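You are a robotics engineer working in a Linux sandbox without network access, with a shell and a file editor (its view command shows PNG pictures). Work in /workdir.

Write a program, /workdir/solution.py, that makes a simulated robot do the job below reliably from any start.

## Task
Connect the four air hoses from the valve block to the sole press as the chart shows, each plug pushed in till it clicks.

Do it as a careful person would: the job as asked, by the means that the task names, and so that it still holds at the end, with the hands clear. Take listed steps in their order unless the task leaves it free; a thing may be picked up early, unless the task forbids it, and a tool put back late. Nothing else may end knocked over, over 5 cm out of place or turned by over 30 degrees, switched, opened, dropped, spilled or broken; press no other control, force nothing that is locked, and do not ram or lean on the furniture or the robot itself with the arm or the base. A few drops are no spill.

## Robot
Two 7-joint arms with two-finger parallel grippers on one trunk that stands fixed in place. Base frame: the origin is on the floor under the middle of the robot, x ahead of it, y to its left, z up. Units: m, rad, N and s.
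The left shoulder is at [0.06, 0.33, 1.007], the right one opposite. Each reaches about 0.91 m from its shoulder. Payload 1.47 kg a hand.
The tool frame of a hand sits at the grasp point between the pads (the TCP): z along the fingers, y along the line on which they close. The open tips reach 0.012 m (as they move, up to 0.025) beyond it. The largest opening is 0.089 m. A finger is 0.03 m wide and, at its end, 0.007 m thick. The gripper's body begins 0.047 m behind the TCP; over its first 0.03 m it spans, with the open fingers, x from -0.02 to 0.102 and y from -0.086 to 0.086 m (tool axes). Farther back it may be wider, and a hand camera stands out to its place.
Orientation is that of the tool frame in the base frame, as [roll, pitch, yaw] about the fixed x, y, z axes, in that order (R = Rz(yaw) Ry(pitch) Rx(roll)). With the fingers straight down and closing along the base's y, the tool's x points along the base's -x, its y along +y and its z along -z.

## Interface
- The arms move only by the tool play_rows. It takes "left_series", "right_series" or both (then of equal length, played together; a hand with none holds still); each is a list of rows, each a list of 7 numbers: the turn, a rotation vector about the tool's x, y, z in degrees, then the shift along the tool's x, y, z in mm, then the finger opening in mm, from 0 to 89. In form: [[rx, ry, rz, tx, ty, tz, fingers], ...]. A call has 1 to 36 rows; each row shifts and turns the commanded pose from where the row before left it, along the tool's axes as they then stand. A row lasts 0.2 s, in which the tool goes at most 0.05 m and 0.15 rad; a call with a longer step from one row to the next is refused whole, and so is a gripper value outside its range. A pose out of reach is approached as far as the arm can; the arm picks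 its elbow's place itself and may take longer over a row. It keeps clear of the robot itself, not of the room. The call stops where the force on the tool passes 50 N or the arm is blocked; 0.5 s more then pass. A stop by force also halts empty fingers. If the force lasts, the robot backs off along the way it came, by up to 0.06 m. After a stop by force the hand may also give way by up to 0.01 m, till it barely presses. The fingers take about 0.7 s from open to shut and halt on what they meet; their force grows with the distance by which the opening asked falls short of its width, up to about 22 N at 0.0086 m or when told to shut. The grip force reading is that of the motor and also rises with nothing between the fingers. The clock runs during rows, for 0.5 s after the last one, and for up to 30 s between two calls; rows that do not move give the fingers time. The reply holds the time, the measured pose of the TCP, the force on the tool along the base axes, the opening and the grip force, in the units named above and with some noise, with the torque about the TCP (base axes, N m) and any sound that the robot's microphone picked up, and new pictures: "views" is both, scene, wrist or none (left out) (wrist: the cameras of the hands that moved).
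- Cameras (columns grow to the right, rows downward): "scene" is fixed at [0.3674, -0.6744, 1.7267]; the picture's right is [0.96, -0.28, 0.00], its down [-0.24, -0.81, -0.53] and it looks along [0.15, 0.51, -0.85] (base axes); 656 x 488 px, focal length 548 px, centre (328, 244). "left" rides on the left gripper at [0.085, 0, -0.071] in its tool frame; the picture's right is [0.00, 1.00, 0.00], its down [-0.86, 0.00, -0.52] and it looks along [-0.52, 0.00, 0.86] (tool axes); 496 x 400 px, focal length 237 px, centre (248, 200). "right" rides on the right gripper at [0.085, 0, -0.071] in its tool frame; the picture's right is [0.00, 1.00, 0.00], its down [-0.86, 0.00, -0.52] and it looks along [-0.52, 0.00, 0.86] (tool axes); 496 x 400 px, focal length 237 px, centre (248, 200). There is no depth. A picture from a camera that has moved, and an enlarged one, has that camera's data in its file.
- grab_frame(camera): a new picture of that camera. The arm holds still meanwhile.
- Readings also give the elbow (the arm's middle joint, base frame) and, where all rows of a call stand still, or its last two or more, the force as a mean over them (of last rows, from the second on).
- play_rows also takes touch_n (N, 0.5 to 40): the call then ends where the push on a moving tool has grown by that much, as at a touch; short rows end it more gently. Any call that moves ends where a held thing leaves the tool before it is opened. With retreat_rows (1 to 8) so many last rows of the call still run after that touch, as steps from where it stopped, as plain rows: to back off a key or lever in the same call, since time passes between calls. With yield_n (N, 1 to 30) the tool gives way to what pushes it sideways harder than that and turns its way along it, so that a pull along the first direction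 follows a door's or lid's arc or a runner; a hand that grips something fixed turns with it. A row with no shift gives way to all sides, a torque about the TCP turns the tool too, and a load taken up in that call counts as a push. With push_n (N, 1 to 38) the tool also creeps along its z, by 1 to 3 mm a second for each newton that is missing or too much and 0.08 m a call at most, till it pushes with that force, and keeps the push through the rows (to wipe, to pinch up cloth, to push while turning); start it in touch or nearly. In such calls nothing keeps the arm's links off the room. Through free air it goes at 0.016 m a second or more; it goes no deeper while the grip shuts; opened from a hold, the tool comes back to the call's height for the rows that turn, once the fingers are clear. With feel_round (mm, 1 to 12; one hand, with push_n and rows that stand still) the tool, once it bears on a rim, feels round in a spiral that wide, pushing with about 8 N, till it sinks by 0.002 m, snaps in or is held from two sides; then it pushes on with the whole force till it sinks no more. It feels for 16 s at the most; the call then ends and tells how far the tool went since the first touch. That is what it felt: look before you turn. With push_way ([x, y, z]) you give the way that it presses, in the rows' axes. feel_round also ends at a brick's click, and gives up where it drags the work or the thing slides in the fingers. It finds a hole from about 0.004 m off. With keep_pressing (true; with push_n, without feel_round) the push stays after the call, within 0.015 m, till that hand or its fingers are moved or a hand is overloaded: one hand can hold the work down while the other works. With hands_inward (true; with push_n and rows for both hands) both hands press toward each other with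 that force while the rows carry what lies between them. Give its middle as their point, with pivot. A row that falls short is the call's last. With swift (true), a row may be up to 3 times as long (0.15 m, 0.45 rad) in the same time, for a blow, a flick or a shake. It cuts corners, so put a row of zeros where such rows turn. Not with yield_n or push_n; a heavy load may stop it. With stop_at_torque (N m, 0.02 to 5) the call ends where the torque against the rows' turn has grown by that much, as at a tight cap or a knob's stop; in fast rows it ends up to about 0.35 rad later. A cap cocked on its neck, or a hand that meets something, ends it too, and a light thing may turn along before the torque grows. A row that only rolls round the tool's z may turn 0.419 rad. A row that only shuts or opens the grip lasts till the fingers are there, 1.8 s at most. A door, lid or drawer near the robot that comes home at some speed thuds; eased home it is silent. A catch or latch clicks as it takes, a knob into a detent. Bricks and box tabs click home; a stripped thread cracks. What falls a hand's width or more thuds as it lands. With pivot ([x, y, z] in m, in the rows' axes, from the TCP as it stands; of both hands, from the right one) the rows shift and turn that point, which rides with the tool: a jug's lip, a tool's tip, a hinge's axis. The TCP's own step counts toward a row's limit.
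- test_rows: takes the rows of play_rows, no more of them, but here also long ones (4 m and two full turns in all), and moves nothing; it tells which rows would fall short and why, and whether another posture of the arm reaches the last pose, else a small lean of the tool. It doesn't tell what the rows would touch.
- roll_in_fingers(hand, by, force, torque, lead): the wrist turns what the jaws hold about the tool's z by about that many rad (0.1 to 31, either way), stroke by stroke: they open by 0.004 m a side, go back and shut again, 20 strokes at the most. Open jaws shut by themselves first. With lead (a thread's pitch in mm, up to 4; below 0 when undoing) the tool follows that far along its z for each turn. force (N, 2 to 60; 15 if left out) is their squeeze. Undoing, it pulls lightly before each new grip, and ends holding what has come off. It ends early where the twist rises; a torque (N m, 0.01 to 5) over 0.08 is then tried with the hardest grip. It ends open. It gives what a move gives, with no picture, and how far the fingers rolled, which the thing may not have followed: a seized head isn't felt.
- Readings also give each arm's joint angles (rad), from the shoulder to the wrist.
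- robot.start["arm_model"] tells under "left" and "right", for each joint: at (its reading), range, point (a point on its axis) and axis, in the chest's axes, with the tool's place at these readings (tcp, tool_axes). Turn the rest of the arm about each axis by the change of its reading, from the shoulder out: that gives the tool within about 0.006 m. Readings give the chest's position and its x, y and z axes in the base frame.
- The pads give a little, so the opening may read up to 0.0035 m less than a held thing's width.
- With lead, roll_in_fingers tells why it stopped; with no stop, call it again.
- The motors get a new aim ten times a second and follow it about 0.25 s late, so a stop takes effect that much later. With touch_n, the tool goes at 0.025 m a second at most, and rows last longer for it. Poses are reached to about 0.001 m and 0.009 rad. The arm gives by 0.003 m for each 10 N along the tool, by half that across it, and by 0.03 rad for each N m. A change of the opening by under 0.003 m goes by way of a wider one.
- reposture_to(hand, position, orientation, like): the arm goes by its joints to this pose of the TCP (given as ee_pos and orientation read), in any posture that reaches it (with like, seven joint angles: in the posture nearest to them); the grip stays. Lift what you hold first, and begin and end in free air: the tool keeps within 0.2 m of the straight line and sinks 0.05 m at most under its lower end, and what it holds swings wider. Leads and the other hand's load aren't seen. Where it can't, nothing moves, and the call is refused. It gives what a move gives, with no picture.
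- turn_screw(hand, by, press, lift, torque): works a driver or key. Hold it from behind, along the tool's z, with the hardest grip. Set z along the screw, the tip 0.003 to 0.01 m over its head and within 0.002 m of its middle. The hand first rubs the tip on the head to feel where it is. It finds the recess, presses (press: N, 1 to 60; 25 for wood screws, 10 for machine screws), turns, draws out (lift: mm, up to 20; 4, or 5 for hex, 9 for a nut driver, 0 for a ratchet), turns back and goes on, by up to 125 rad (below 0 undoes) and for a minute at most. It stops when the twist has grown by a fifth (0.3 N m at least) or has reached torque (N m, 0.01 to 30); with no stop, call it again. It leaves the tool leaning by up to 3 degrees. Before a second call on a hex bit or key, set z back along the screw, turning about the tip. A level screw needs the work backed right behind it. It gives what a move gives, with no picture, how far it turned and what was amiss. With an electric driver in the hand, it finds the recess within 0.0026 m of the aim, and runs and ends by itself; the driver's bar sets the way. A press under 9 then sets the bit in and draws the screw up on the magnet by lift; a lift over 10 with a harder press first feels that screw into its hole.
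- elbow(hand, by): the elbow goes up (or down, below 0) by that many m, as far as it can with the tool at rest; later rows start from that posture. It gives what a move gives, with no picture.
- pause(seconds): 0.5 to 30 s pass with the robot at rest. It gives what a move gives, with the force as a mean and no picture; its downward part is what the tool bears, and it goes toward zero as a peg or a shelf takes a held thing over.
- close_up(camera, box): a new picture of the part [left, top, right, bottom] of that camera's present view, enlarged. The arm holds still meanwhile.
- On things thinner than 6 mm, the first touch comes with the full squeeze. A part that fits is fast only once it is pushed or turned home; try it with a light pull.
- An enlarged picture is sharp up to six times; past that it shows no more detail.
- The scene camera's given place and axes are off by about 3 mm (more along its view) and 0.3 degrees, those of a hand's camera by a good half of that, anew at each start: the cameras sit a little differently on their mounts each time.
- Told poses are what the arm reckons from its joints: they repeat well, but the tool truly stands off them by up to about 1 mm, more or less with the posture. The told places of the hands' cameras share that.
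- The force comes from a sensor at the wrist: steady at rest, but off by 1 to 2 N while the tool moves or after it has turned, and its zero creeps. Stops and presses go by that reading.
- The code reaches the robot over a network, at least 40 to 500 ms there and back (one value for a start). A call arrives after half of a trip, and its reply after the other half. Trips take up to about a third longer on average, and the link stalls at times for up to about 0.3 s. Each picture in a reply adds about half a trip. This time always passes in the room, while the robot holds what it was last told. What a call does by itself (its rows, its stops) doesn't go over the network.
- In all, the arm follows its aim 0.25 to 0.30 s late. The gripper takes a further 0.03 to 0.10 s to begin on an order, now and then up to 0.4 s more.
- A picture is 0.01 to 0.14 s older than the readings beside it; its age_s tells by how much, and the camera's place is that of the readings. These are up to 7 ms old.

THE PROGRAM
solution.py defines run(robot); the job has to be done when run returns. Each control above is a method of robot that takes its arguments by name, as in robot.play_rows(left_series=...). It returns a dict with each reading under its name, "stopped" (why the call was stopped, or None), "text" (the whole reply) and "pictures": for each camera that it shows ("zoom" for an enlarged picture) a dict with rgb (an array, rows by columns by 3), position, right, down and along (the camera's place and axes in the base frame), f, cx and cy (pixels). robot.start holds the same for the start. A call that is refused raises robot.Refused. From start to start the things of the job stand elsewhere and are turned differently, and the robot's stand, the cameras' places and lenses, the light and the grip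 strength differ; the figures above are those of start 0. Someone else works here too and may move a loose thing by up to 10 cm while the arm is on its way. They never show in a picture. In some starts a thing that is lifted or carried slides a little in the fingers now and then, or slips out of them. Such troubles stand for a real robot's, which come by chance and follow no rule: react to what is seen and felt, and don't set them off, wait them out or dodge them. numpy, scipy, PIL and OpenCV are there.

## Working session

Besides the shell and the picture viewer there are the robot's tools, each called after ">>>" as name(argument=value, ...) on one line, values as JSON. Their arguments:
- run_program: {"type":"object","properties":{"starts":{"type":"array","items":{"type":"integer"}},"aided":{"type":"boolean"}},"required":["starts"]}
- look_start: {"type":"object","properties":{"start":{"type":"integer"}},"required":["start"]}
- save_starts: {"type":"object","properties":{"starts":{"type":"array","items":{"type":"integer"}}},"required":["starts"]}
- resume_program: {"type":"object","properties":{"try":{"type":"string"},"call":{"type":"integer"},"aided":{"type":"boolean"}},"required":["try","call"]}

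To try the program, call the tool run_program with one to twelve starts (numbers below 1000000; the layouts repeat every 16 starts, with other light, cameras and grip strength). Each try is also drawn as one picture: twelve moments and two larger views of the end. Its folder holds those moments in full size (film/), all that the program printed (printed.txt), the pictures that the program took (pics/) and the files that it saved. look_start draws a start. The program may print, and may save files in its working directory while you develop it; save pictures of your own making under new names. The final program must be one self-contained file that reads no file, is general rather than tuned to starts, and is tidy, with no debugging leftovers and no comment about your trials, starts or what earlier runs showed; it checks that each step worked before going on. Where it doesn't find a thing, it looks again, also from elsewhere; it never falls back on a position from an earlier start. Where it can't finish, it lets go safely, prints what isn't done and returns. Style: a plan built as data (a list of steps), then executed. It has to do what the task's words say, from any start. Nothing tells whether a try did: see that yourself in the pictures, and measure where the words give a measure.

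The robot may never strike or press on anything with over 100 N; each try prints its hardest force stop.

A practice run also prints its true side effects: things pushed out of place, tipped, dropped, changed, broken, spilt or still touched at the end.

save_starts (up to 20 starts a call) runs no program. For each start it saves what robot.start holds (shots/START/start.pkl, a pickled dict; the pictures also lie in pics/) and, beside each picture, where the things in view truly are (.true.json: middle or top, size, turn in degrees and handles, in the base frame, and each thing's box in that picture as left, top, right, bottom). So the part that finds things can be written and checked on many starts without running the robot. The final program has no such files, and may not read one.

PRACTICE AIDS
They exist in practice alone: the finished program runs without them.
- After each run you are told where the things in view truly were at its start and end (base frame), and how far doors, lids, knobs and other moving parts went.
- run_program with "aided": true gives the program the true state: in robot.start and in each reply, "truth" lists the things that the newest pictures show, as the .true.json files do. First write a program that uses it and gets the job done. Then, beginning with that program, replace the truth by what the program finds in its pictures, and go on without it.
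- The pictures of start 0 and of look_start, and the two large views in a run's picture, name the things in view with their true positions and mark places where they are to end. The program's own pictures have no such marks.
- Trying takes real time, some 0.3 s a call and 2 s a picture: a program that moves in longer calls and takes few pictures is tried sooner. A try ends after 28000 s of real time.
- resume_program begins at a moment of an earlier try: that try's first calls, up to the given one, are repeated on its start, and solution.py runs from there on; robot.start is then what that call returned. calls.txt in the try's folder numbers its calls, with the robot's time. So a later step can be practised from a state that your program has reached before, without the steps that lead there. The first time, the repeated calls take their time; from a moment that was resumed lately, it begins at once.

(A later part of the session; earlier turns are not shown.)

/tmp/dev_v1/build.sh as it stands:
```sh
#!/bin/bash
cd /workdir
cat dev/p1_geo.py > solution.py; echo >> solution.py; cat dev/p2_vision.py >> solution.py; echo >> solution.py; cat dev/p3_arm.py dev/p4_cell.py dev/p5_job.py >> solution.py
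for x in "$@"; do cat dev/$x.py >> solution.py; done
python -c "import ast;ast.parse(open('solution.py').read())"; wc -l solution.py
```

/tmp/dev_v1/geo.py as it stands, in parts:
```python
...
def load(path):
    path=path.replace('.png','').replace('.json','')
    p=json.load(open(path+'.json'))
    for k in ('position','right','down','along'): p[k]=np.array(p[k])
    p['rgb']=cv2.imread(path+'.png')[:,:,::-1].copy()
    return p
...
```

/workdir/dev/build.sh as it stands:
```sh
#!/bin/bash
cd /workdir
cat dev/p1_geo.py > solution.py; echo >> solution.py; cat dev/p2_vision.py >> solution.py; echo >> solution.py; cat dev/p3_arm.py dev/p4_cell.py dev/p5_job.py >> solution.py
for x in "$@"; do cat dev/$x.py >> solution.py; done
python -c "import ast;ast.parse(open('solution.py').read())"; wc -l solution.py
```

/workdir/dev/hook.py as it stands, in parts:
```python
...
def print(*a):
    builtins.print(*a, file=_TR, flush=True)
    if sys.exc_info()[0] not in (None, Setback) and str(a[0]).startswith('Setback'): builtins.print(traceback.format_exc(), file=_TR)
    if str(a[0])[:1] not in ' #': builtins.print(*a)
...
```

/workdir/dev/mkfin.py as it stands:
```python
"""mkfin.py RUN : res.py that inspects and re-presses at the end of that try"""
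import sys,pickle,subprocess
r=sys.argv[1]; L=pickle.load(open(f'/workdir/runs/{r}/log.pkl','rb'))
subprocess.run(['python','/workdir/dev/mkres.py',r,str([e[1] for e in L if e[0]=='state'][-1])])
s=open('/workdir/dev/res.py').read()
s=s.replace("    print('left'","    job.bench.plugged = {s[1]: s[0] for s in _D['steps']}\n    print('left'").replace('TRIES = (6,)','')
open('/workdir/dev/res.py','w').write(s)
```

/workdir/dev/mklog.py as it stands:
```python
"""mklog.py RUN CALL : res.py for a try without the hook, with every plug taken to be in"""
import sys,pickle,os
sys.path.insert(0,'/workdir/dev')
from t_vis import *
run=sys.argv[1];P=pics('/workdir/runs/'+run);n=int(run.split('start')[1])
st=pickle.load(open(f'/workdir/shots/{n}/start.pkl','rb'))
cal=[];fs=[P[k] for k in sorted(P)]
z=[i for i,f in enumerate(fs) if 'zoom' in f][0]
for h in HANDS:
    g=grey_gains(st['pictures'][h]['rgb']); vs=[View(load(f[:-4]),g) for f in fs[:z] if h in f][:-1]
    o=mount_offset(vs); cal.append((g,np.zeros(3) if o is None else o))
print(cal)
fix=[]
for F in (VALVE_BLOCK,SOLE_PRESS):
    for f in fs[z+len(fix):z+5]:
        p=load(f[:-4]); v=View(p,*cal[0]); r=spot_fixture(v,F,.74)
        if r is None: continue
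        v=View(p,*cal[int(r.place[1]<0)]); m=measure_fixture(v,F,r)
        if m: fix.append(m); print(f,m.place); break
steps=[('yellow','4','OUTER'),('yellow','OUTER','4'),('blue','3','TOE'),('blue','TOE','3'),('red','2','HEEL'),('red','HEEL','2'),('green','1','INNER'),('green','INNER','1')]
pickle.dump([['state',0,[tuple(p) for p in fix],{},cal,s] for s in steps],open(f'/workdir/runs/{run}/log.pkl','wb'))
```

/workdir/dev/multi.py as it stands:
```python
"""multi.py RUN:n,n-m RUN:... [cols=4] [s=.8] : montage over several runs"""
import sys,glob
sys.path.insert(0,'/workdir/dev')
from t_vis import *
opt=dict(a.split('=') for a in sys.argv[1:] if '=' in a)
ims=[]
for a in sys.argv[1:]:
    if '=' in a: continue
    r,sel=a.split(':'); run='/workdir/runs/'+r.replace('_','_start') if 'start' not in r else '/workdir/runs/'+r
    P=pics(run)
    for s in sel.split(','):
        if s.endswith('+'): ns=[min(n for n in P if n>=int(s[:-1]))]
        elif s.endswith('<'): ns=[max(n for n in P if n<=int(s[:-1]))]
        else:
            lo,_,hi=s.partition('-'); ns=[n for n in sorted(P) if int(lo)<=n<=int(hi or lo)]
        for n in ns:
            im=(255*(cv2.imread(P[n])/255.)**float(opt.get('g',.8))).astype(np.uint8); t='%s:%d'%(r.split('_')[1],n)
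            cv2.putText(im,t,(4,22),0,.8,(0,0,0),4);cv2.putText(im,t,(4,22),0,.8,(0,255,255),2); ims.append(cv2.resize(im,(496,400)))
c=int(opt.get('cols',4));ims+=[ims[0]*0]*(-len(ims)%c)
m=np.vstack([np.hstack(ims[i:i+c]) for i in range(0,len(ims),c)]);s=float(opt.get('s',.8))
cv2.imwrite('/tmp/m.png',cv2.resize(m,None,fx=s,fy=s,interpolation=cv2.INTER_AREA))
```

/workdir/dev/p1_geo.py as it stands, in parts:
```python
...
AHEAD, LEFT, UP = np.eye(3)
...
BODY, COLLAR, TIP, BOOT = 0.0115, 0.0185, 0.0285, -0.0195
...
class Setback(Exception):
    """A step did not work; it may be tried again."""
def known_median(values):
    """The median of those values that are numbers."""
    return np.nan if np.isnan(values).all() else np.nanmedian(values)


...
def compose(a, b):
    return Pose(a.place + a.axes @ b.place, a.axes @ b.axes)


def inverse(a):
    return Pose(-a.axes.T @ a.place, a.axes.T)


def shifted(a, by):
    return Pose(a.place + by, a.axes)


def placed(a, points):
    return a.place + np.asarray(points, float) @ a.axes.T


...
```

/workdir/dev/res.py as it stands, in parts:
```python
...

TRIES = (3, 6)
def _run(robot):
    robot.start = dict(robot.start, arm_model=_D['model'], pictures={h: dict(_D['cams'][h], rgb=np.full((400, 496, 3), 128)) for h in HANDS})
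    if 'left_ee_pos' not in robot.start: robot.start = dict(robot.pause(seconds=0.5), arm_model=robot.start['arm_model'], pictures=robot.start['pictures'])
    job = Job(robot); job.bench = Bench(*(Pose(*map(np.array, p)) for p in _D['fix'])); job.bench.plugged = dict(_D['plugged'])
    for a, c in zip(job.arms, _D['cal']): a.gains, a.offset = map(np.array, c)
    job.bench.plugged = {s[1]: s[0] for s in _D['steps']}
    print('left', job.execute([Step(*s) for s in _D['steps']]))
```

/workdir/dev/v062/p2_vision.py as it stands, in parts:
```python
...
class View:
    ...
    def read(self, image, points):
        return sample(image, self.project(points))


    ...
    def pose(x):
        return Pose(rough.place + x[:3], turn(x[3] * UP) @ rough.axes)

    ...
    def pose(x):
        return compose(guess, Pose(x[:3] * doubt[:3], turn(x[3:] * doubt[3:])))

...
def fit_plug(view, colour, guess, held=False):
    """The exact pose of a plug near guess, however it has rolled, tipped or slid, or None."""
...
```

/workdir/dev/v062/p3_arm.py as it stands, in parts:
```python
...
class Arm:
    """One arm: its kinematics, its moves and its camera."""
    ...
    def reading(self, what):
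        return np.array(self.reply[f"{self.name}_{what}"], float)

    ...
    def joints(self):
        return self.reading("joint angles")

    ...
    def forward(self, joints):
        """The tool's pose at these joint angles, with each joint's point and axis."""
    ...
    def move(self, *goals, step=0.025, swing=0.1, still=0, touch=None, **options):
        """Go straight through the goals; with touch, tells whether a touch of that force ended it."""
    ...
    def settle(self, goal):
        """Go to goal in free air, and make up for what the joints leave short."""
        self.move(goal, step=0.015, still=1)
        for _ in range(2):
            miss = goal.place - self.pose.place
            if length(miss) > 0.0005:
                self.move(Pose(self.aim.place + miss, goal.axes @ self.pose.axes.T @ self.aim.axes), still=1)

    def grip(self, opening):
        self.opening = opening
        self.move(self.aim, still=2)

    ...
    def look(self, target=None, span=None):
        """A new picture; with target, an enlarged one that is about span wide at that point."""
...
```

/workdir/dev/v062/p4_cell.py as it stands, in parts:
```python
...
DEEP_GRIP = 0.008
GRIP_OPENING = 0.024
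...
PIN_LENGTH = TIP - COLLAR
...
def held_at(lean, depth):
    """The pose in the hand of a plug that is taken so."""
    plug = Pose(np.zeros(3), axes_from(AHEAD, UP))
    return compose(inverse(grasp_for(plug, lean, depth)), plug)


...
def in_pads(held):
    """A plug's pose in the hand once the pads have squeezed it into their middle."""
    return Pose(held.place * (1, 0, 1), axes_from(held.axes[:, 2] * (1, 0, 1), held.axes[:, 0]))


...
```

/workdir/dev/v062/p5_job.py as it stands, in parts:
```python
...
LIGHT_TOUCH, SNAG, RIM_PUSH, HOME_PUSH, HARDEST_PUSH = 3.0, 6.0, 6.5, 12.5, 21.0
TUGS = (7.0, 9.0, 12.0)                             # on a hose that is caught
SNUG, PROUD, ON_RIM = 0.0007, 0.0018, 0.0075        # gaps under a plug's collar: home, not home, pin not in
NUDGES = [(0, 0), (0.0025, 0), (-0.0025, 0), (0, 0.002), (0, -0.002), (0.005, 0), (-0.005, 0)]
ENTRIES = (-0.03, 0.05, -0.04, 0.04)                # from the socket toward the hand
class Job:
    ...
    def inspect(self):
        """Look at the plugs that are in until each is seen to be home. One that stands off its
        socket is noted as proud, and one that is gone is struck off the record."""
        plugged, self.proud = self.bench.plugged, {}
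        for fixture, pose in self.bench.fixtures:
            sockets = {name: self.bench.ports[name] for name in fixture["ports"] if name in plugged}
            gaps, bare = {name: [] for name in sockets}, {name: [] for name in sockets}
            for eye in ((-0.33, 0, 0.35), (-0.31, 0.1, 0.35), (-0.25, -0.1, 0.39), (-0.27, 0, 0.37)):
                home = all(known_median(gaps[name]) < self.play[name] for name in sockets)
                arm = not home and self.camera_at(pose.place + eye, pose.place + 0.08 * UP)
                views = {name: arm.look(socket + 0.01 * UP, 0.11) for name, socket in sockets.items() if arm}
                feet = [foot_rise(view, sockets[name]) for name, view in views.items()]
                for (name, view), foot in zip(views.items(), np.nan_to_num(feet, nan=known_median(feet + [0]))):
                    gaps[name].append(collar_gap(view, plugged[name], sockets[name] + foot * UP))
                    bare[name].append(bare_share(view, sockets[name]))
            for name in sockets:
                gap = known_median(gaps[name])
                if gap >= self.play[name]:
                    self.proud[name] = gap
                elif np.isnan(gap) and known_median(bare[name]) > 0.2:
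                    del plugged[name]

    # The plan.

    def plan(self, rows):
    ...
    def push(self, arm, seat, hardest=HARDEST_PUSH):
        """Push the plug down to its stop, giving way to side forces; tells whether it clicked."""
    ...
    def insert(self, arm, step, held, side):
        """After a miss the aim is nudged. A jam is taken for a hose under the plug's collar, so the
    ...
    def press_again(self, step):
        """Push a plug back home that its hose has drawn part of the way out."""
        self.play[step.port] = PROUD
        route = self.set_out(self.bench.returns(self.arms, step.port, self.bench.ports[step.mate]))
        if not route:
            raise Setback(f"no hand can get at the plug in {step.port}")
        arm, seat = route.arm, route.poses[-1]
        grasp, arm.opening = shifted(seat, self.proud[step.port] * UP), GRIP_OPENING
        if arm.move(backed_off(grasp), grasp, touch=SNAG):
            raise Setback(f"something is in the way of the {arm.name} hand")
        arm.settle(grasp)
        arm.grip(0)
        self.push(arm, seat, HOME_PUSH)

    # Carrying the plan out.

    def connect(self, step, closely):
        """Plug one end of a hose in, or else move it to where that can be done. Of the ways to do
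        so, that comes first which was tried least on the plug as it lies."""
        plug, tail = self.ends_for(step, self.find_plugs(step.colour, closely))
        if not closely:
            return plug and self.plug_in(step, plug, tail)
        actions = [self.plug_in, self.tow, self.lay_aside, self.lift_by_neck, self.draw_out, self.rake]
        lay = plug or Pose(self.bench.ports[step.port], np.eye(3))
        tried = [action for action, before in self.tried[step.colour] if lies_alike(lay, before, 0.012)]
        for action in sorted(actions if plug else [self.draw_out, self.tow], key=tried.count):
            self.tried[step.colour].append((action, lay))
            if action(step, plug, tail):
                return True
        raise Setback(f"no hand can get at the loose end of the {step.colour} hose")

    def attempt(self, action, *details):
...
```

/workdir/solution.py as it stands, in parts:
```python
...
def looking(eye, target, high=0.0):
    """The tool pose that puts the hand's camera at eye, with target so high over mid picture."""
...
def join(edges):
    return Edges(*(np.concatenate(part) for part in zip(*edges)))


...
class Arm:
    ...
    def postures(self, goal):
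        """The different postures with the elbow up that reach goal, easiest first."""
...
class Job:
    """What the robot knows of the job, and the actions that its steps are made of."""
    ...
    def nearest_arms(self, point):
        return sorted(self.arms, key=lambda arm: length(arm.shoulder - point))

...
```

View /tmp/m.png

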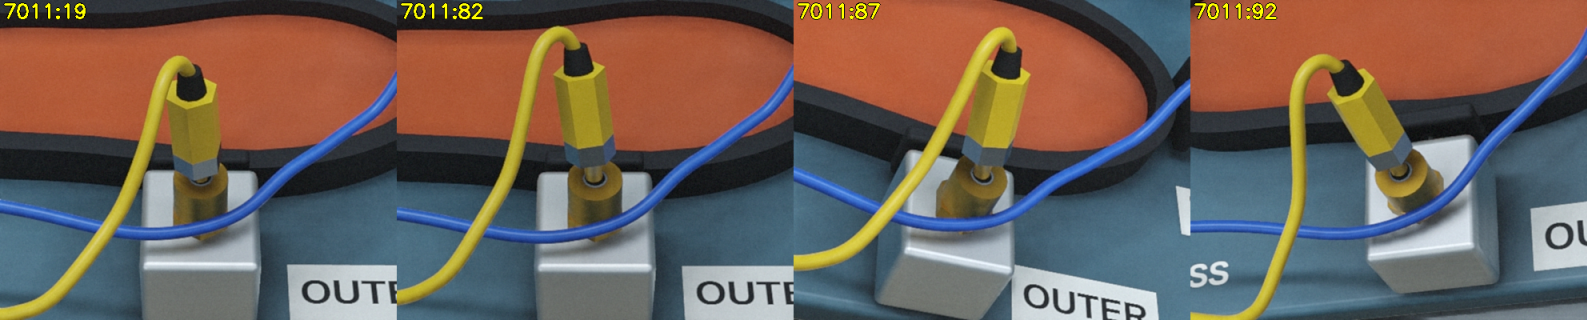

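```bash
cd /workdir && cat dev/ed.py && python - <<'E'
p='dev/p5_job.py'
s=open(p).read()
def sub(a,b):
    global s
    assert s.count(a)==1,(s.count(a),a)
    s=s.replace(a,b)
sub('''        """Look at the plugs that are in until each is seen to be home. One that stands off its
        socket is noted as proud, and one that is gone is struck off the record."""''',
'''        """Look at the plugs that are in until each is seen to be home. One that is gone is struck
        off the record; one that stands off its socket, or can't be made out, is noted as proud."""''')
sub('''                if gap >= self.play[name]:
                    self.proud[name] = gap
                elif np.isnan(gap) and known_median(bare[name]) > 0.2:
                    del plugged[name]
''','''                if np.isnan(gap) and known_median(bare[name]) > 0.2:
                    del plugged[name]
                elif not gap < self.play[name]:
                    self.proud[name] = np.fmin(gap, PIN_LENGTH / 2)
''')
sub('''        """Push a plug back home that its hose has drawn part of the way out."""
''','''        """Push a plug back home that its hose has drawn a little way out; one that is far out goes in anew."""
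''')
sub('''        arm, seat = route.arm, route.poses[-1]
        grasp, arm.opening = shifted(seat, self.proud[step.port] * UP), GRIP_OPENING
''','''        arm, seat, gap = route.arm, route.poses[-1], self.proud[step.port]
        grasp, arm.opening = shifted(seat, gap * UP), GRIP_OPENING
''')
sub('''        arm.settle(grasp)
        arm.grip(0)
        self.push(arm, seat, HOME_PUSH)
''','''        arm.settle(grasp)
        plug = upright = compose(grasp, held_at(route.lean, DEEP_GRIP))
        if gap > PROUD:
            plug = fit_plug(arm.look(upright.place, 0.1), step.colour, upright) or upright
            gap = placed(plug, COLLAR * UP)[2] - self.bench.ports[step.port][2]
        if gap > DRAWN_OUT:
            arm.settle(shifted(grasp, plug.place - upright.place))
            self.insert_anew(arm, step, compose(inverse(arm.pose), plug), route.side)
        else:
            arm.grip(0)
            self.push(arm, shifted(grasp, -gap * UP), HARDEST_PUSH if gap > PROUD else HOME_PUSH)

    def insert_anew(self, arm, step, held, side):
        """Lift the plug that stands between the fingers off its socket, and push it in till it clicks."""
        arm.grip(0)
        if arm.move(shifted(arm.aim, 0.02 * UP), step=0.002, touch=HARDEST_PUSH) or not arm.holding:
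            raise Setback(f"the plug in {step.port} can't be lifted")
        del self.bench.plugged[step.port]
        self.insert(arm, step, in_pads(held), side)
        self.bench.plugged[step.port] = step.colour
''')
sub('''SNUG, PROUD, ON_RIM = 0.0007, 0.0018, 0.0075        # gaps under a plug's collar: home, not home, pin not in
''','''SNUG, PROUD, DRAWN_OUT, ON_RIM = 0.0007, 0.0018, 0.003, 0.0075      # gaps under a plug's collar
''')
open(p,'w').write(s)
E
sed -i 's/^TRIES = (3, 6)/TRIES = (3, 6, 9)/' dev/res.py; bash dev/build.sh hook res
```

```text
def sub(f,a,b,n=1):
    f='/workdir/dev/'+f+'.py';s=open(f).read(); assert s.count(a)>=1,(f,a); open(f,'w').write(s.replace(a,b,n))
def swap(f,a,b,new):
    """replace from the start of a up to (not including) b"""
    f='/workdir/dev/'+f+'.py';s=open(f).read();i=s.index(a);j=s.index(b,i+1) if b else len(s);open(f,'w').write(s[:i]+new+s[j:])
1876 solution.py
```

>>> resume_program(try="064_start7011", call=535)

```text
start 7011: the program ran to its end; ended at 1267 s after 110 calls; force stops 0; side effects: none; picture: runs/067_start7011/film.png
truly, at the start (base frame, m): green air hose middle [0.5, 0.262, 0.747]; green hose plug middle [0.458, 0.513, 0.747], turned 1.0 degrees; green hose plug middle [0.411, 0.11, 0.747], turned 83.0 degrees; red air hose middle [0.567, 0.292, 0.743]; red hose plug middle [0.566, 0.49, 0.747], turned -147.0 degrees; red hose plug middle [0.567, 0.094, 0.747], turned -146.0 degrees; blue air hose middle [0.479, 0.117, 0.743]; blue hose plug middle [0.509, 0.412, 0.748], turned -102.0 degrees; blue hose plug middle [0.455, -0.18, 0.747], turned 175.0 degrees; yellow air hose middle [0.574, 0.025, 0.743]; yellow hose plug middle [0.579, 0.233, 0.747], turned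 -148.0 degrees; yellow hose plug middle [0.569, -0.183, 0.747], turned -157.0 degrees
truly, at the end (base frame, m): green air hose middle [0.699, 0.173, 0.853]; green hose plug middle [0.654, 0.389, 0.81], turned 89.0 degrees; green hose plug middle [0.799, -0.039, 0.827], turned -44.0 degrees; red air hose middle [0.655, 0.232, 0.85]; red hose plug middle [0.654, 0.34, 0.81], turned -41.0 degrees; red hose plug middle [0.71, 0.133, 0.826], turned 171.0 degrees; blue air hose middle [0.644, 0.043, 0.827]; blue hose plug middle [0.654, 0.289, 0.81], turned -41.0 degrees; blue hose plug middle [0.714, -0.182, 0.827], turned -128.0 degrees; yellow air hose middle [0.606, 0.091, 0.831]; yellow hose plug middle [0.654, 0.24, 0.81], turned -91.0 degrees; yellow hose plug middle [0.619, -0.039, 0.827], turned -100.0 degrees
left []
calls 106 clock 1267.0 real 228
```

```bash
cd /workdir && sed -n '/press_again .yellow, 4/,$p' runs/067_start7011/trace.txt | grep -v "supports \[0.[89][0-9]*, 0" | cut -c1-170; python dev/multi.py 067_7011:55-75,103 cols=4 s=.8
```

```text
  #50 t=1152 press_again [yellow, 4, OUTER] -> None
   #51 grip left 0.024 [0.6355 0.241  0.8226] w 0.0243 0.0 q [-0.12  0.42  0.22  2.06 -2.33  0.18 -0.81]
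  #54 t=1168 returns -> [R(right c0.1 l45 s190), R(left c0.1 l45 s190), R(left c0.1 l45 s200), R(right c0.1 l45 s180)]
     supports [0.89]
   #64 grip right 0 [ 0.6063 -0.0422  0.8419] w 0.016 21.9 q [ 0.51  0.44 -0.06  1.99 -1.84  0.18 -1.08]
   #65 play_rows None HEARD pop []
     supports [0.85]
  #67 t=1200 measure_held -> P([-0.0107  0.0002  0.0173] z=[ 0.855 -0.014  0.518])
     socket [ 0.6206 -0.0401  0.8134] 0.66
     supports [0.87]
  #69 t=1202 measure_held -> P([-0.011   0.0002  0.017 ] z=[ 0.852 -0.014  0.524])
     socket [ 0.6211 -0.04    0.8132] 0.7
  #69 t=1202 line_up -> [[ 0.6211 -0.04    0.8132], P([-0.011   0.0002  0.017 ] z=[ 0.852 -0.014  0.524])]
      aim-pose [ 0.1  0.3 -0.9] pos [ 0.6013 -0.0435  0.8437] F [-0.29 -0.07  0.1 ] w 0.016 22.0
      aim-pose [ 0.1  0.1 -2. ] pos [ 0.6013 -0.0433  0.8398] F [-0.8  -0.16  2.1 ] w 0.016 21.6
      aim-pose [-0.3 -0.1 -3.2] pos [ 0.6012 -0.0433  0.8395] F [-1.99 -0.97  5.85] w 0.016 21.7
      aim-pose [-0.6 -0.4 -3.2] pos [ 0.6006 -0.0435  0.838 ] F [ 0.12 -0.16  4.35] w 0.016 21.7
      aim-pose [-0.9 -0.7 -4.6] pos [ 0.6005 -0.0435  0.8372] F [-0.31 -0.52  5.97] w 0.016 21.5
      aim-pose [-1.4 -0.9 -6.2] pos [ 0.6004 -0.0438  0.8366] F [0.53 0.41 7.98] w 0.016 22.0
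      aim-pose [-1.4 -1.2 -7.4] pos [ 0.6002 -0.0436  0.8356] F [-0.98 -0.28 10.32] w 0.016 22.1
      aim-pose [-2.  -1.5 -9.1] pos [ 0.6    -0.0436  0.8351] F [-0.16 -0.07 11.77] w 0.016 21.5
      aim-pose [ -2.5  -1.7 -10. ] pos [ 0.6001 -0.0437  0.8338] F [-1.22 -0.36 13.32] w 0.016 21.7
      aim-pose [ -3.3  -2.  -12. ] pos [ 0.6    -0.0438  0.8336] F [-0.18 -0.2  14.57] w 0.016 21.9
      aim-pose [ -3.7  -2.3 -13.8] pos [ 0.5999 -0.0438  0.8332] F [-1.4  -1.23 17.67] w 0.016 21.5
   #83 play_rows None HEARD snap []
      aim-pose [ -4.   -2.5 -13.9] pos [ 0.5993 -0.0443  0.8311] F [-0.53 -0.04 18.29] w 0.0156 22.1
      aim-pose [-1.1 -0.9 -1.6] pos [ 0.5996 -0.0442  0.8315] F [3.64 2.26 1.86] w 0.0156 22.1
      aim-pose [ 0.3 -0.1 -0.4] pos [ 0.5996 -0.0441  0.8316] F [ 0.38 -0.09  1.83] w 0.0156 21.3
  #85 t=1223 push -> True
  #85 t=1223 push_home -> home
  #85 t=1223 press_again [yellow, OUTER, 4] -> None
   #86 grip right 0.024 [ 0.5995 -0.0441  0.8316] w 0.0236 0.1 q [ 0.51  0.43  0.02  2.08 -2.43  0.46 -0.46]
   #89 REFUSED reposture_to it found no way there; nothing moved
   #89 REFUSED reposture_to it found no way there; nothing moved
  #94 t=1245 collar_gap green -> -0.0003
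  #94 t=1245 collar_gap red -> -0.0003
  #94 t=1245 collar_gap blue -> 0.0007
  #94 t=1245 collar_gap yellow -> 0.0000
  #99 t=1253 collar_gap green -> -0.0001
  #99 t=1253 collar_gap red -> -0.0007
  #99 t=1253 collar_gap blue -> -0.0003
  #99 t=1253 collar_gap yellow -> 0.0004
  #105 t=1261 collar_gap green -> -0.0002
  #105 t=1261 collar_gap yellow -> -0.0002
  #105 t=1261 collar_gap red -> -0.0002
  #105 t=1261 collar_gap blue -> -0.0001
  #105 t=1261 inspect -> None
left []
calls 106 clock 1267.0 real 228
```

View /tmp/m.png

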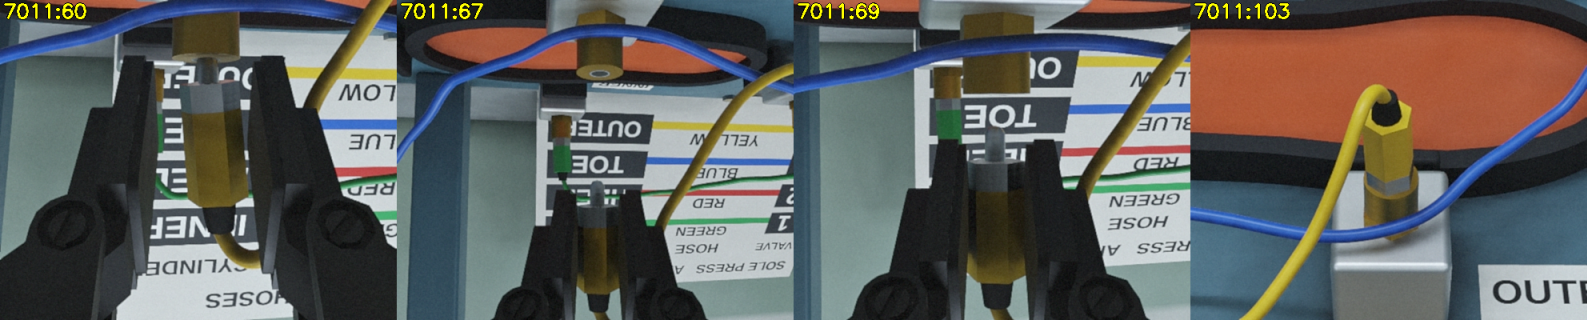

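```bash
cd /workdir; tail -62 runs/064_start7017/calls.txt | awk '{printf "%s:%s:%s ",$1,$2,substr($4,1,5)}'; echo; grep -B3 -A3 "blocked" runs/061_start211/trace.txt | cut -c1-200; grep -h "blocked" runs/0[3-6]*/printed.txt | cut -c1-110 | sort | uniq -c; grep -l "near the robot" runs/0[3-6]*/printed.txt; sed -n '605,616p' runs/066_start7011/calls.txt
```

```text
299:612.3:play_ 300:613.8:play_ 301:615.3:play_ 302:616.9:play_ 303:618.4:play_ 304:619.9:play_ 305:621.4:play_ 306:622.9:play_ 307:624.8:play_ 308:626.4:play_ 309:628.0:play_ 310:637.9:play_ 311:639.7:play_ 312:643.4:repos 313:643.8:close 314:650.1:repos 315:652.5:play_ 316:652.9:close 317:655.4:play_ 318:655.8:close 319:657.4:play_ 320:658.6:play_ 321:659.9:play_ 322:663.8:play_ 323:664.9:play_ 324:666.6:play_ 325:667.0:close 326:667.7:test_ 327:690.2:play_ 328:691.6:play_ 329:692.0:close 330:695.0:play_ 331:695.3:close 332:696.9:play_ 333:698.2:play_ 334:699.6:play_ 335:701.2:play_ 336:703.0:play_ 337:704.5:play_ 338:706.1:play_ 339:707.5:play_ 340:709.0:play_ 341:710.7:play_ 342:712.3:play_ 343:713.8:play_ 344:715.3:play_ 345:716.8:play_ 346:718.3:play_ 347:720.3:play_ 348:721.9:play_ 349:723.6:play_ 350:733.8:play_ 351:735.9:play_ 352:740.9:repos 353:746.5:repos 354:746.8:close 355:747.3:close 356:747.9:close 357:748.4:close 358:752.8:repos 359:756.6:repos 360:760.4:repos 
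      1 Setback: stopped (right hand): the arm was blocked (arm near the robot's body); the commanded pose is now the 
      1 Setback: stopped in row 2 (left hand): the arm was blocked (hand on something outside); the commanded pose is 
runs/064_start7017/printed.txt
605 1206.8 s play_rows
606 1215.3 s play_rows
607 1217.0 s play_rows
608 1219.9 s reposture_to
609 1225.4 s reposture_to
610 1225.5 s close_up
611 1225.7 s close_up
612 1225.9 s close_up
613 1226.1 s close_up
614 1231.7 s reposture_to
615 1236.2 s reposture_to
616 1236.3 s close_up
```

```bash
cd /workdir && python dev/mklog.py 064_start7017 && python dev/mkfin.py 064_start7017 && python - <<'E'
s=open('dev/res.py').read()
s=s.replace("def _run(robot):","""TRIES = (3,)
_rp = Arm.reposture
def _rep(s, j):
    print('   REPOSTURE', s.name, 'from', s.joints.round(2), 'to', j.round(2), s.forward(j)[0].place)
    try: return _rp(s, j)
    finally: print('      now', s.joints.round(2), s.pose.place, 'elbow', s.reading('elbow'), 'F', s.force, s.reply['text'][:400] if s.reply.get('stopped') else '')
Arm.reposture = _rep
def _run(robot):""")
open('dev/res.py','w').write(s)
E
bash dev/build.sh hook res
```

```text
[(array([1.0027, 0.9934, 1.0049]), array([ 0.0008,  0.002 , -0.0012])), (array([1.0194, 0.9918, 0.9918]), array([-0.0018,  0.0019,  0.0031]))]
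/workdir/runs/064_start7017/pics/020_zoom.png [0.6036 0.2155 0.7411]
/workdir/runs/064_start7017/pics/024_zoom.png [ 0.6605 -0.1405  0.7413]
1882 solution.py
```

>>> resume_program(try="064_start7017", call=352)

```text
start 7017: the program ran to its end; ended at 765 s after 17 calls; force stops 0; side effects: none; picture: runs/068_start7017/film.png
truly, at the start (base frame, m): green air hose middle [0.42, 0.153, 0.743]; green hose plug middle [0.44, 0.415, 0.747], turned -4.0 degrees; green hose plug middle [0.382, -0.105, 0.747], turned 19.0 degrees; red air hose middle [0.502, 0.153, 0.743]; red hose plug middle [0.499, 0.35, 0.747], turned -142.0 degrees; red hose plug middle [0.507, -0.045, 0.747], turned -119.0 degrees; blue air hose middle [0.414, -0.13, 0.743]; blue hose plug middle [0.398, 0.162, 0.747], turned -126.0 degrees; blue hose plug middle [0.42, -0.426, 0.747], turned -159.0 degrees; yellow air hose middle [0.512, -0.22, 0.743]; yellow hose plug middle [0.465, -0.017, 0.747], turned -124.0 degrees; yellow hose plug middle [0.558, -0.422, 0.747], turned -137.0 degrees
truly, at the end (base frame, m): green air hose middle [0.681, 0.076, 0.883]; green hose plug middle [0.604, 0.289, 0.81], turned -42.0 degrees; green hose plug middle [0.75, -0.14, 0.826], turned -160.0 degrees; red air hose middle [0.675, 0.14, 0.889]; red hose plug middle [0.604, 0.24, 0.81], turned -51.0 degrees; red hose plug middle [0.66, 0.033, 0.826], turned -179.0 degrees; blue air hose middle [0.591, -0.058, 0.838]; blue hose plug middle [0.603, 0.189, 0.811], turned 49.0 degrees; blue hose plug middle [0.664, -0.282, 0.827], turned -129.0 degrees; yellow air hose middle [0.606, 0.005, 0.895]; yellow hose plug middle [0.604, 0.14, 0.811], turned -79.0 degrees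; yellow hose plug middle [0.57, -0.14, 0.826], turned -121.0 degrees
left []
calls 12 clock 765.2 real 22
```

```bash
cd /workdir && grep -v supports runs/068_start7017/trace.txt | cut -c1-600; python - <<'E'
import cv2,glob,numpy as np
fs=sorted(glob.glob('/workdir/runs/068_start7017/film/*.png'));print(fs)
ims=[cv2.resize(cv2.imread(f),(480,357)) for f in fs[-8:]]
ims+=[ims[0]*0]*(-len(ims)%4)
cv2.imwrite('/tmp/m.png',np.vstack([np.hstack(ims[i:i+4]) for i in range(0,len(ims),4)]))
E
```

```text
   REPOSTURE right from [-0.89 -0.88  0.04  2.44  0.73  1.4  -0.8 ] to [ 1.73  0.42 -0.27  1.82 -1.25  1.23  2.15] [0.3119 0.2155 0.9871]
   #0 REFUSED reposture_to it found no way there; nothing moved
      now [-0.89 -0.88  0.04  2.44  0.73  1.4  -0.8 ] [ 0.3534 -0.4313  1.139 ] elbow [-0.0598 -0.18    1.235 ] F [ 0.9  5.2 -3.6] 
   REPOSTURE right from [-0.89 -0.88  0.04  2.44  0.73  1.4  -0.8 ] to [ 1.67  1.01 -0.24  1.03  2.06 -1.32 -1.19] [0.3119 0.2153 0.9871]
   #0 REFUSED reposture_to it found no way there; nothing moved
      now [-0.89 -0.88  0.04  2.44  0.73  1.4  -0.8 ] [ 0.3534 -0.4313  1.139 ] elbow [-0.0598 -0.18    1.235 ] F [ 0.9  5.2 -3.6] 
   REPOSTURE left from [-0.88 -0.87  0.03  2.44  0.73  1.41 -0.8 ] to [ 0.08 -1.4  -0.02  3.07 -2.93 -0.29 -3.  ] [0.3253 0.2786 0.9916]
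   #0 REFUSED reposture_to it found no way there; nothing moved
      now [-0.88 -0.87  0.03  2.44  0.73  1.41 -0.8 ] [0.3537 0.4318 1.1396] elbow [-0.059   0.1822  1.2361] F [-0.3 -0.5  0.2] 
   REPOSTURE right from [-0.89 -0.88  0.04  2.44  0.73  1.4  -0.8 ] to [ 1.67  0.73 -0.27  1.32 -1.04  1.37  1.6 ] [0.3252 0.2783 0.9914]
   #0 REFUSED reposture_to it found no way there; nothing moved
      now [-0.89 -0.88  0.04  2.44  0.73  1.4  -0.8 ] [ 0.3534 -0.4313  1.139 ] elbow [-0.0598 -0.18    1.235 ] F [ 0.9  5.2 -3.6] 
   REPOSTURE left from [-0.88 -0.87  0.03  2.44  0.73  1.41 -0.8 ] to [ 0.72 -0.19  0.53  2.53  1.97 -1.04 -1.29] [0.3671 0.1491 1.0265]
      now [ 0.7  -0.19  0.55  2.53  1.97 -1.04 -1.28] [0.3669 0.1489 1.0262] elbow [0.034  0.3161 1.3029] F [-0.3 -0.6  0.2] 
  #5 t=747 collar_gap green -> -0.0001
  #5 t=747 collar_gap red -> -0.0001
  #5 t=747 collar_gap blue -> -0.0008
  #5 t=747 collar_gap yellow -> -0.0003
   REPOSTURE left from [ 0.7  -0.19  0.55  2.53  1.97 -1.04 -1.28] to [-0.88 -0.87  0.03  2.44  0.73  1.4  -0.8 ] [0.3538 0.4316 1.1394]
      now [-0.89 -0.87  0.03  2.44  0.73  1.41 -0.81] [0.3536 0.4322 1.1396] elbow [-0.058   0.182   1.2358] F [-0.3 -0.6  0.1] 
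   REPOSTURE right from [-0.89 -0.88  0.04  2.44  0.73  1.4  -0.8 ] to [ 0.27 -0.1   1.07  2.87  1.49 -1.09 -0.34] [ 0.3688 -0.1405  0.9874]
   #6 REFUSED reposture_to it found no way there; nothing moved
      now [-0.89 -0.88  0.04  2.44  0.73  1.4  -0.8 ] [ 0.3534 -0.4313  1.139 ] elbow [-0.0598 -0.18    1.235 ] F [ 0.9  5.2 -3.6] 
   REPOSTURE right from [-0.89 -0.88  0.04  2.44  0.73  1.4  -0.8 ] to [ 1.01 -0.77 -0.05  2.99 -1.67  0.91  2.14] [ 0.3683 -0.1407  0.9874]
      now [ 0.97 -0.76 -0.02  2.99 -1.66  0.89  2.14] [ 0.3682 -0.1403  0.9873] elbow [-0.032  -0.4671  1.2549] F [ 1.2  5.4 -3.9] 
  #11 t=758 collar_gap green -> -0.0003
  #11 t=758 collar_gap yellow -> -0.0003
  #11 t=758 collar_gap red -> -0.0003
  #11 t=758 collar_gap blue -> -0.0001
  #11 t=758 inspect -> None
   REPOSTURE right from [ 0.97 -0.76 -0.02  2.99 -1.66  0.89  2.14] to [-0.88 -0.87  0.03  2.44  0.73  1.4  -0.8 ] [ 0.3538 -0.4316  1.1394]
      now [-0.89 -0.88  0.04  2.44  0.73  1.4  -0.8 ] [ 0.3539 -0.4314  1.1393] elbow [-0.0591 -0.1811  1.2352] F [ 1.1  4.9 -3.7] 
left []
calls 12 clock 765.2 real 22
['/workdir/runs/068_start7017/film/00_0s.png', '/workdir/runs/068_start7017/film/01_23s.png', '/workdir/runs/068_start7017/film/02_57s.png', '/workdir/runs/068_start7017/film/03_97s.png', '/workdir/runs/068_start7017/film/04_131s.png', '/workdir/runs/068_start7017/film/05_172s.png', '/workdir/runs/068_start7017/film/06_232s.png', '/workdir/runs/068_start7017/film/07_295s.png', '/workdir/runs/068_start7017/film/08_372s.png', '/workdir/runs/068_start7017/film/09_469s.png', '/workdir/runs/068_start7017/film/10_618s.png', '/workdir/runs/068_start7017/film/11_765s.png']
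```

View /tmp/m.png

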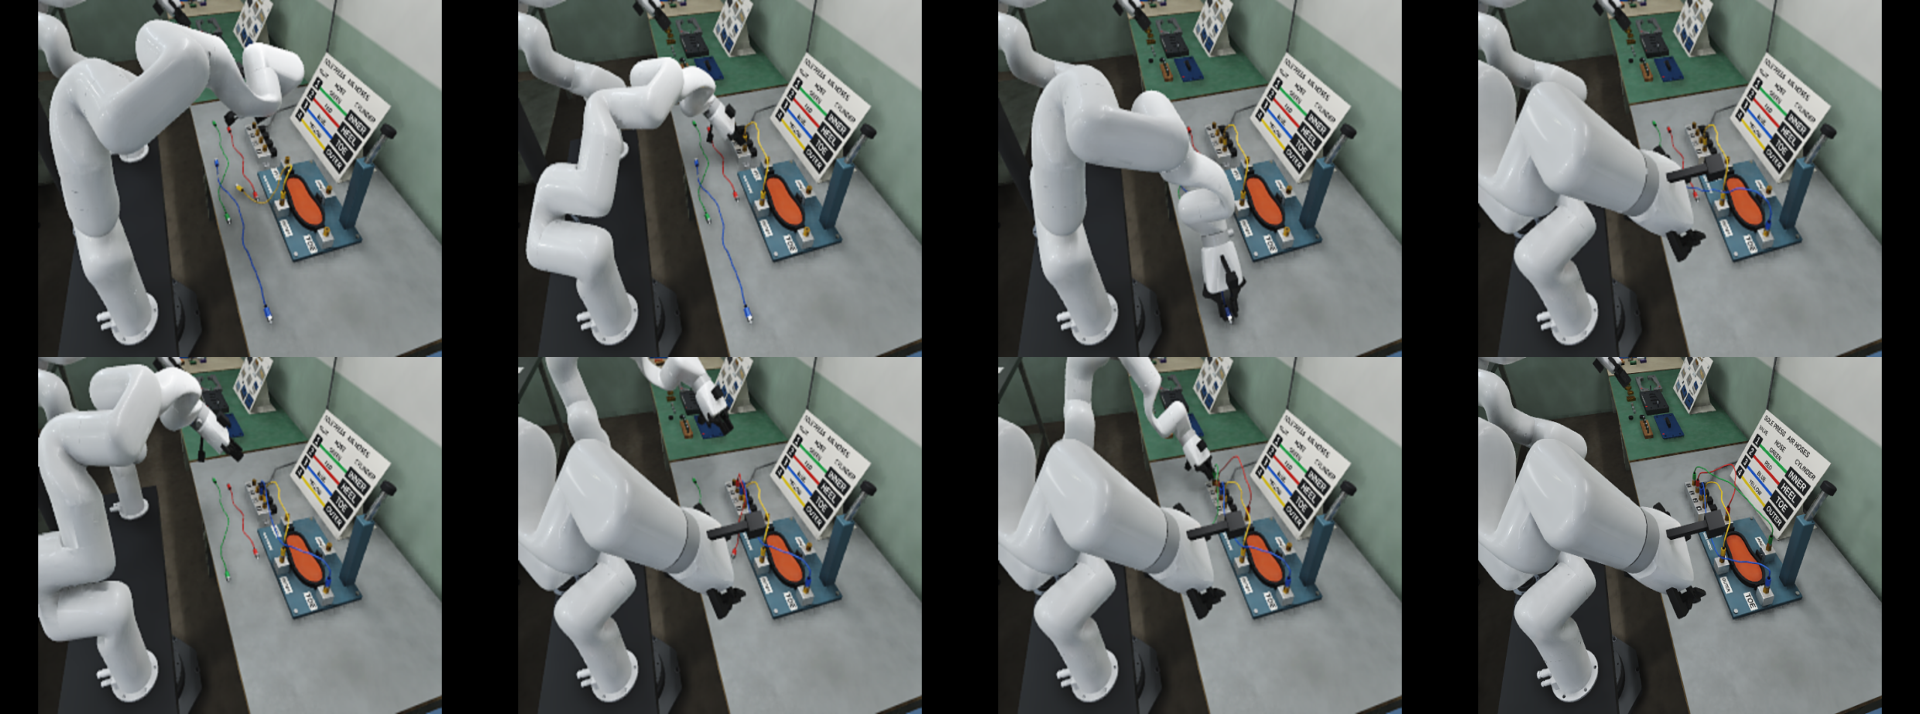

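```bash
cd /workdir && bash dev/build.sh >/dev/null && cat > /tmp/eyes.py <<'E'
import pickle,json,sys,glob,re
exec(open('/workdir/solution.py').read())
class R: start=pickle.load(open('/workdir/shots/0/start.pkl','rb'))
job=Job(R)
lay={}
for f in sorted(glob.glob('/workdir/runs/0[3-6]*/log.pkl')):
    try: S=[e for e in pickle.load(open(f,'rb')) if e[0]=='state']
    except Exception: continue
    if S: lay[tuple((np.round(S[0][2][0][0][:2]/.05)*.05).round(2))]=S[0][2]
EYES=eval(sys.argv[1])
for k in sorted(lay):
    out=[]
    for p in lay[k]:
        for eye in EYES:
            t=p[0]+.08*UP; s=''
            for arm in job.nearest_arms(t):
                ps=arm.postures(looking(p[0]+eye,t,.2))
                s+=arm.name[0]+('%.1f'%min(j[3] for j in ps) if ps else ' - ')
            out.append(s)
        out.append('|')
    print(np.round(lay[k][0][0][:2],2),' '.join(out))
E
python /tmp/eyes.py "((-0.33, 0, 0.35), (-0.31, 0.1, 0.35), (-0.25, -0.1, 0.39), (-0.27, 0, 0.37),(-0.22,-0.2,0.37),(-0.22,0.2,0.37))"; python - <<'E'
import glob,re,numpy as np,collections
q=[]
for f in glob.glob('/workdir/runs/0[56]*/trace.txt'):
    for l in open(f):
        m=re.search(r'grip .* q \[(.*)\]',l)
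        if m: q.append([float(x) for x in m.group(1).split()])
print(np.percentile(np.array(q)[:,3],[50,90,99,99.9,100]))
for f in sorted(glob.glob('/workdir/runs/061*/trace.txt')):
    t=open(f).read(); print(f.split('/')[-2],t.count('REFUSED'),t.count('collar_gap'),t.count('-> nan'),t.count('inspect ->'))
E
```

```text
[0.55 0.26] l - r1.6 l - r0.9 l2.7r1.4 l2.9r1.6 l2.3r2.1 l2.7r -  | r2.7l1.9 r2.3l2.4 r2.7l0.9 r2.6l1.9 r2.7l1.1 r1.4l2.5 |
[0.55 0.31] l - r1.3 l - r -  l2.8r0.8 l - r1.3 l2.5r1.8 l2.6r -  | r2.5l2.2 r2.1l2.6 r2.6l1.4 r2.4l2.1 r2.7l1.4 r1.0l2.6 |
[0.6  0.11] l2.8r1.8 l3.0r1.0 l2.2r2.2 l2.7r1.7 l1.6r2.5 l2.7r0.9 | r2.9l1.7 r2.6l1.6 r3.0l0.8 r2.7l1.6 r2.6l -  r2.1l2.1 |
[0.6  0.16] l3.0r1.4 l3.0r1.6 l2.4r1.9 l2.7r1.4 l1.9r2.4 l3.1r -  | r2.9l1.2 r2.6l1.9 r2.6l1.2 r2.6l1.0 r2.7l -  r1.9l2.3 |
[0.6  0.22] l - r1.0 l3.1r1.3 l2.5r1.7 l2.8r0.8 l2.1r2.2 l2.7r -  | r2.7l1.6 r2.5l2.1 r2.6l1.5 r2.5l1.4 r2.9l -  r1.6l2.3 |
[0.6  0.26] l3.1r1.6 l - r0.9 l2.5r1.3 l2.9r1.5 l2.3r2.0 l2.7r -  | r2.7l1.9 r2.3l2.3 r2.5l0.7 r2.4l1.8 r2.6l1.0 r1.3l2.4 |
[0.61 0.32] l - r1.3 l3.0r -  l2.6r0.8 l3.1r1.2 l2.4r1.8 l2.4r -  | r2.5l2.2 r2.0l2.5 r2.5l1.3 r2.4l2.0 r2.6l1.4 r0.8l2.5 |
[0.65 0.12] l2.8r1.8 l2.9r1.0 l2.1r2.1 l2.5r1.6 l1.5r2.4 l2.6r0.8 | r2.8l1.6 r2.5l1.5 r2.8l0.5 r2.6l1.5 r2.5l -  r1.9l2.0 |
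[0.65 0.17] l2.8r1.4 l3.0r1.6 l2.3r1.9 l2.6r1.3 l1.8r2.3 l2.9r -  | r2.8l1.2 r2.6l1.8 r2.5l1.1 r2.5l0.9 r2.7l -  r1.7l2.2 |
[0.65 0.21] l2.9r1.0 l3.0r1.3 l2.3r1.6 l2.7r0.7 l2.0r2.2 l2.7r -  | r2.7l1.5 r2.4l2.1 r2.5l1.4 r2.4l1.3 r2.7l -  r1.5l2.3 |
[0.65 0.26] l3.0r1.6 l - r0.9 l2.4r1.2 l2.8r1.5 l2.2r2.0 l2.6r -  | r2.6l1.9 r2.2l2.3 r2.4l1.7 r2.3l1.7 r2.4l0.9 r1.1l2.3 |
[0.65 0.31] l - r1.3 l2.9r -  l2.5r0.5 l3.0r1.2 l2.2r1.7 l2.3r -  | r2.4l2.1 r2.0l2.5 r2.3l1.1 r2.3l1.9 r2.4l1.3 r1.7l2.3 |
[2.02 2.37 2.67 2.72 2.73]
061_start202 0 12 1 1
061_start204 3 8 0 1
061_start205 11 39 2 4
061_start206 1 40 1 2
061_start207 1 16 1 1
061_start210 2 8 0 1
061_start211 6 52 1 3
061_start212 5 8 0 1
061_start214 5 8 0 1
061_start215 5 8 0 1
061_start217 5 8 0 1
061_start222 8 50 4 3
```

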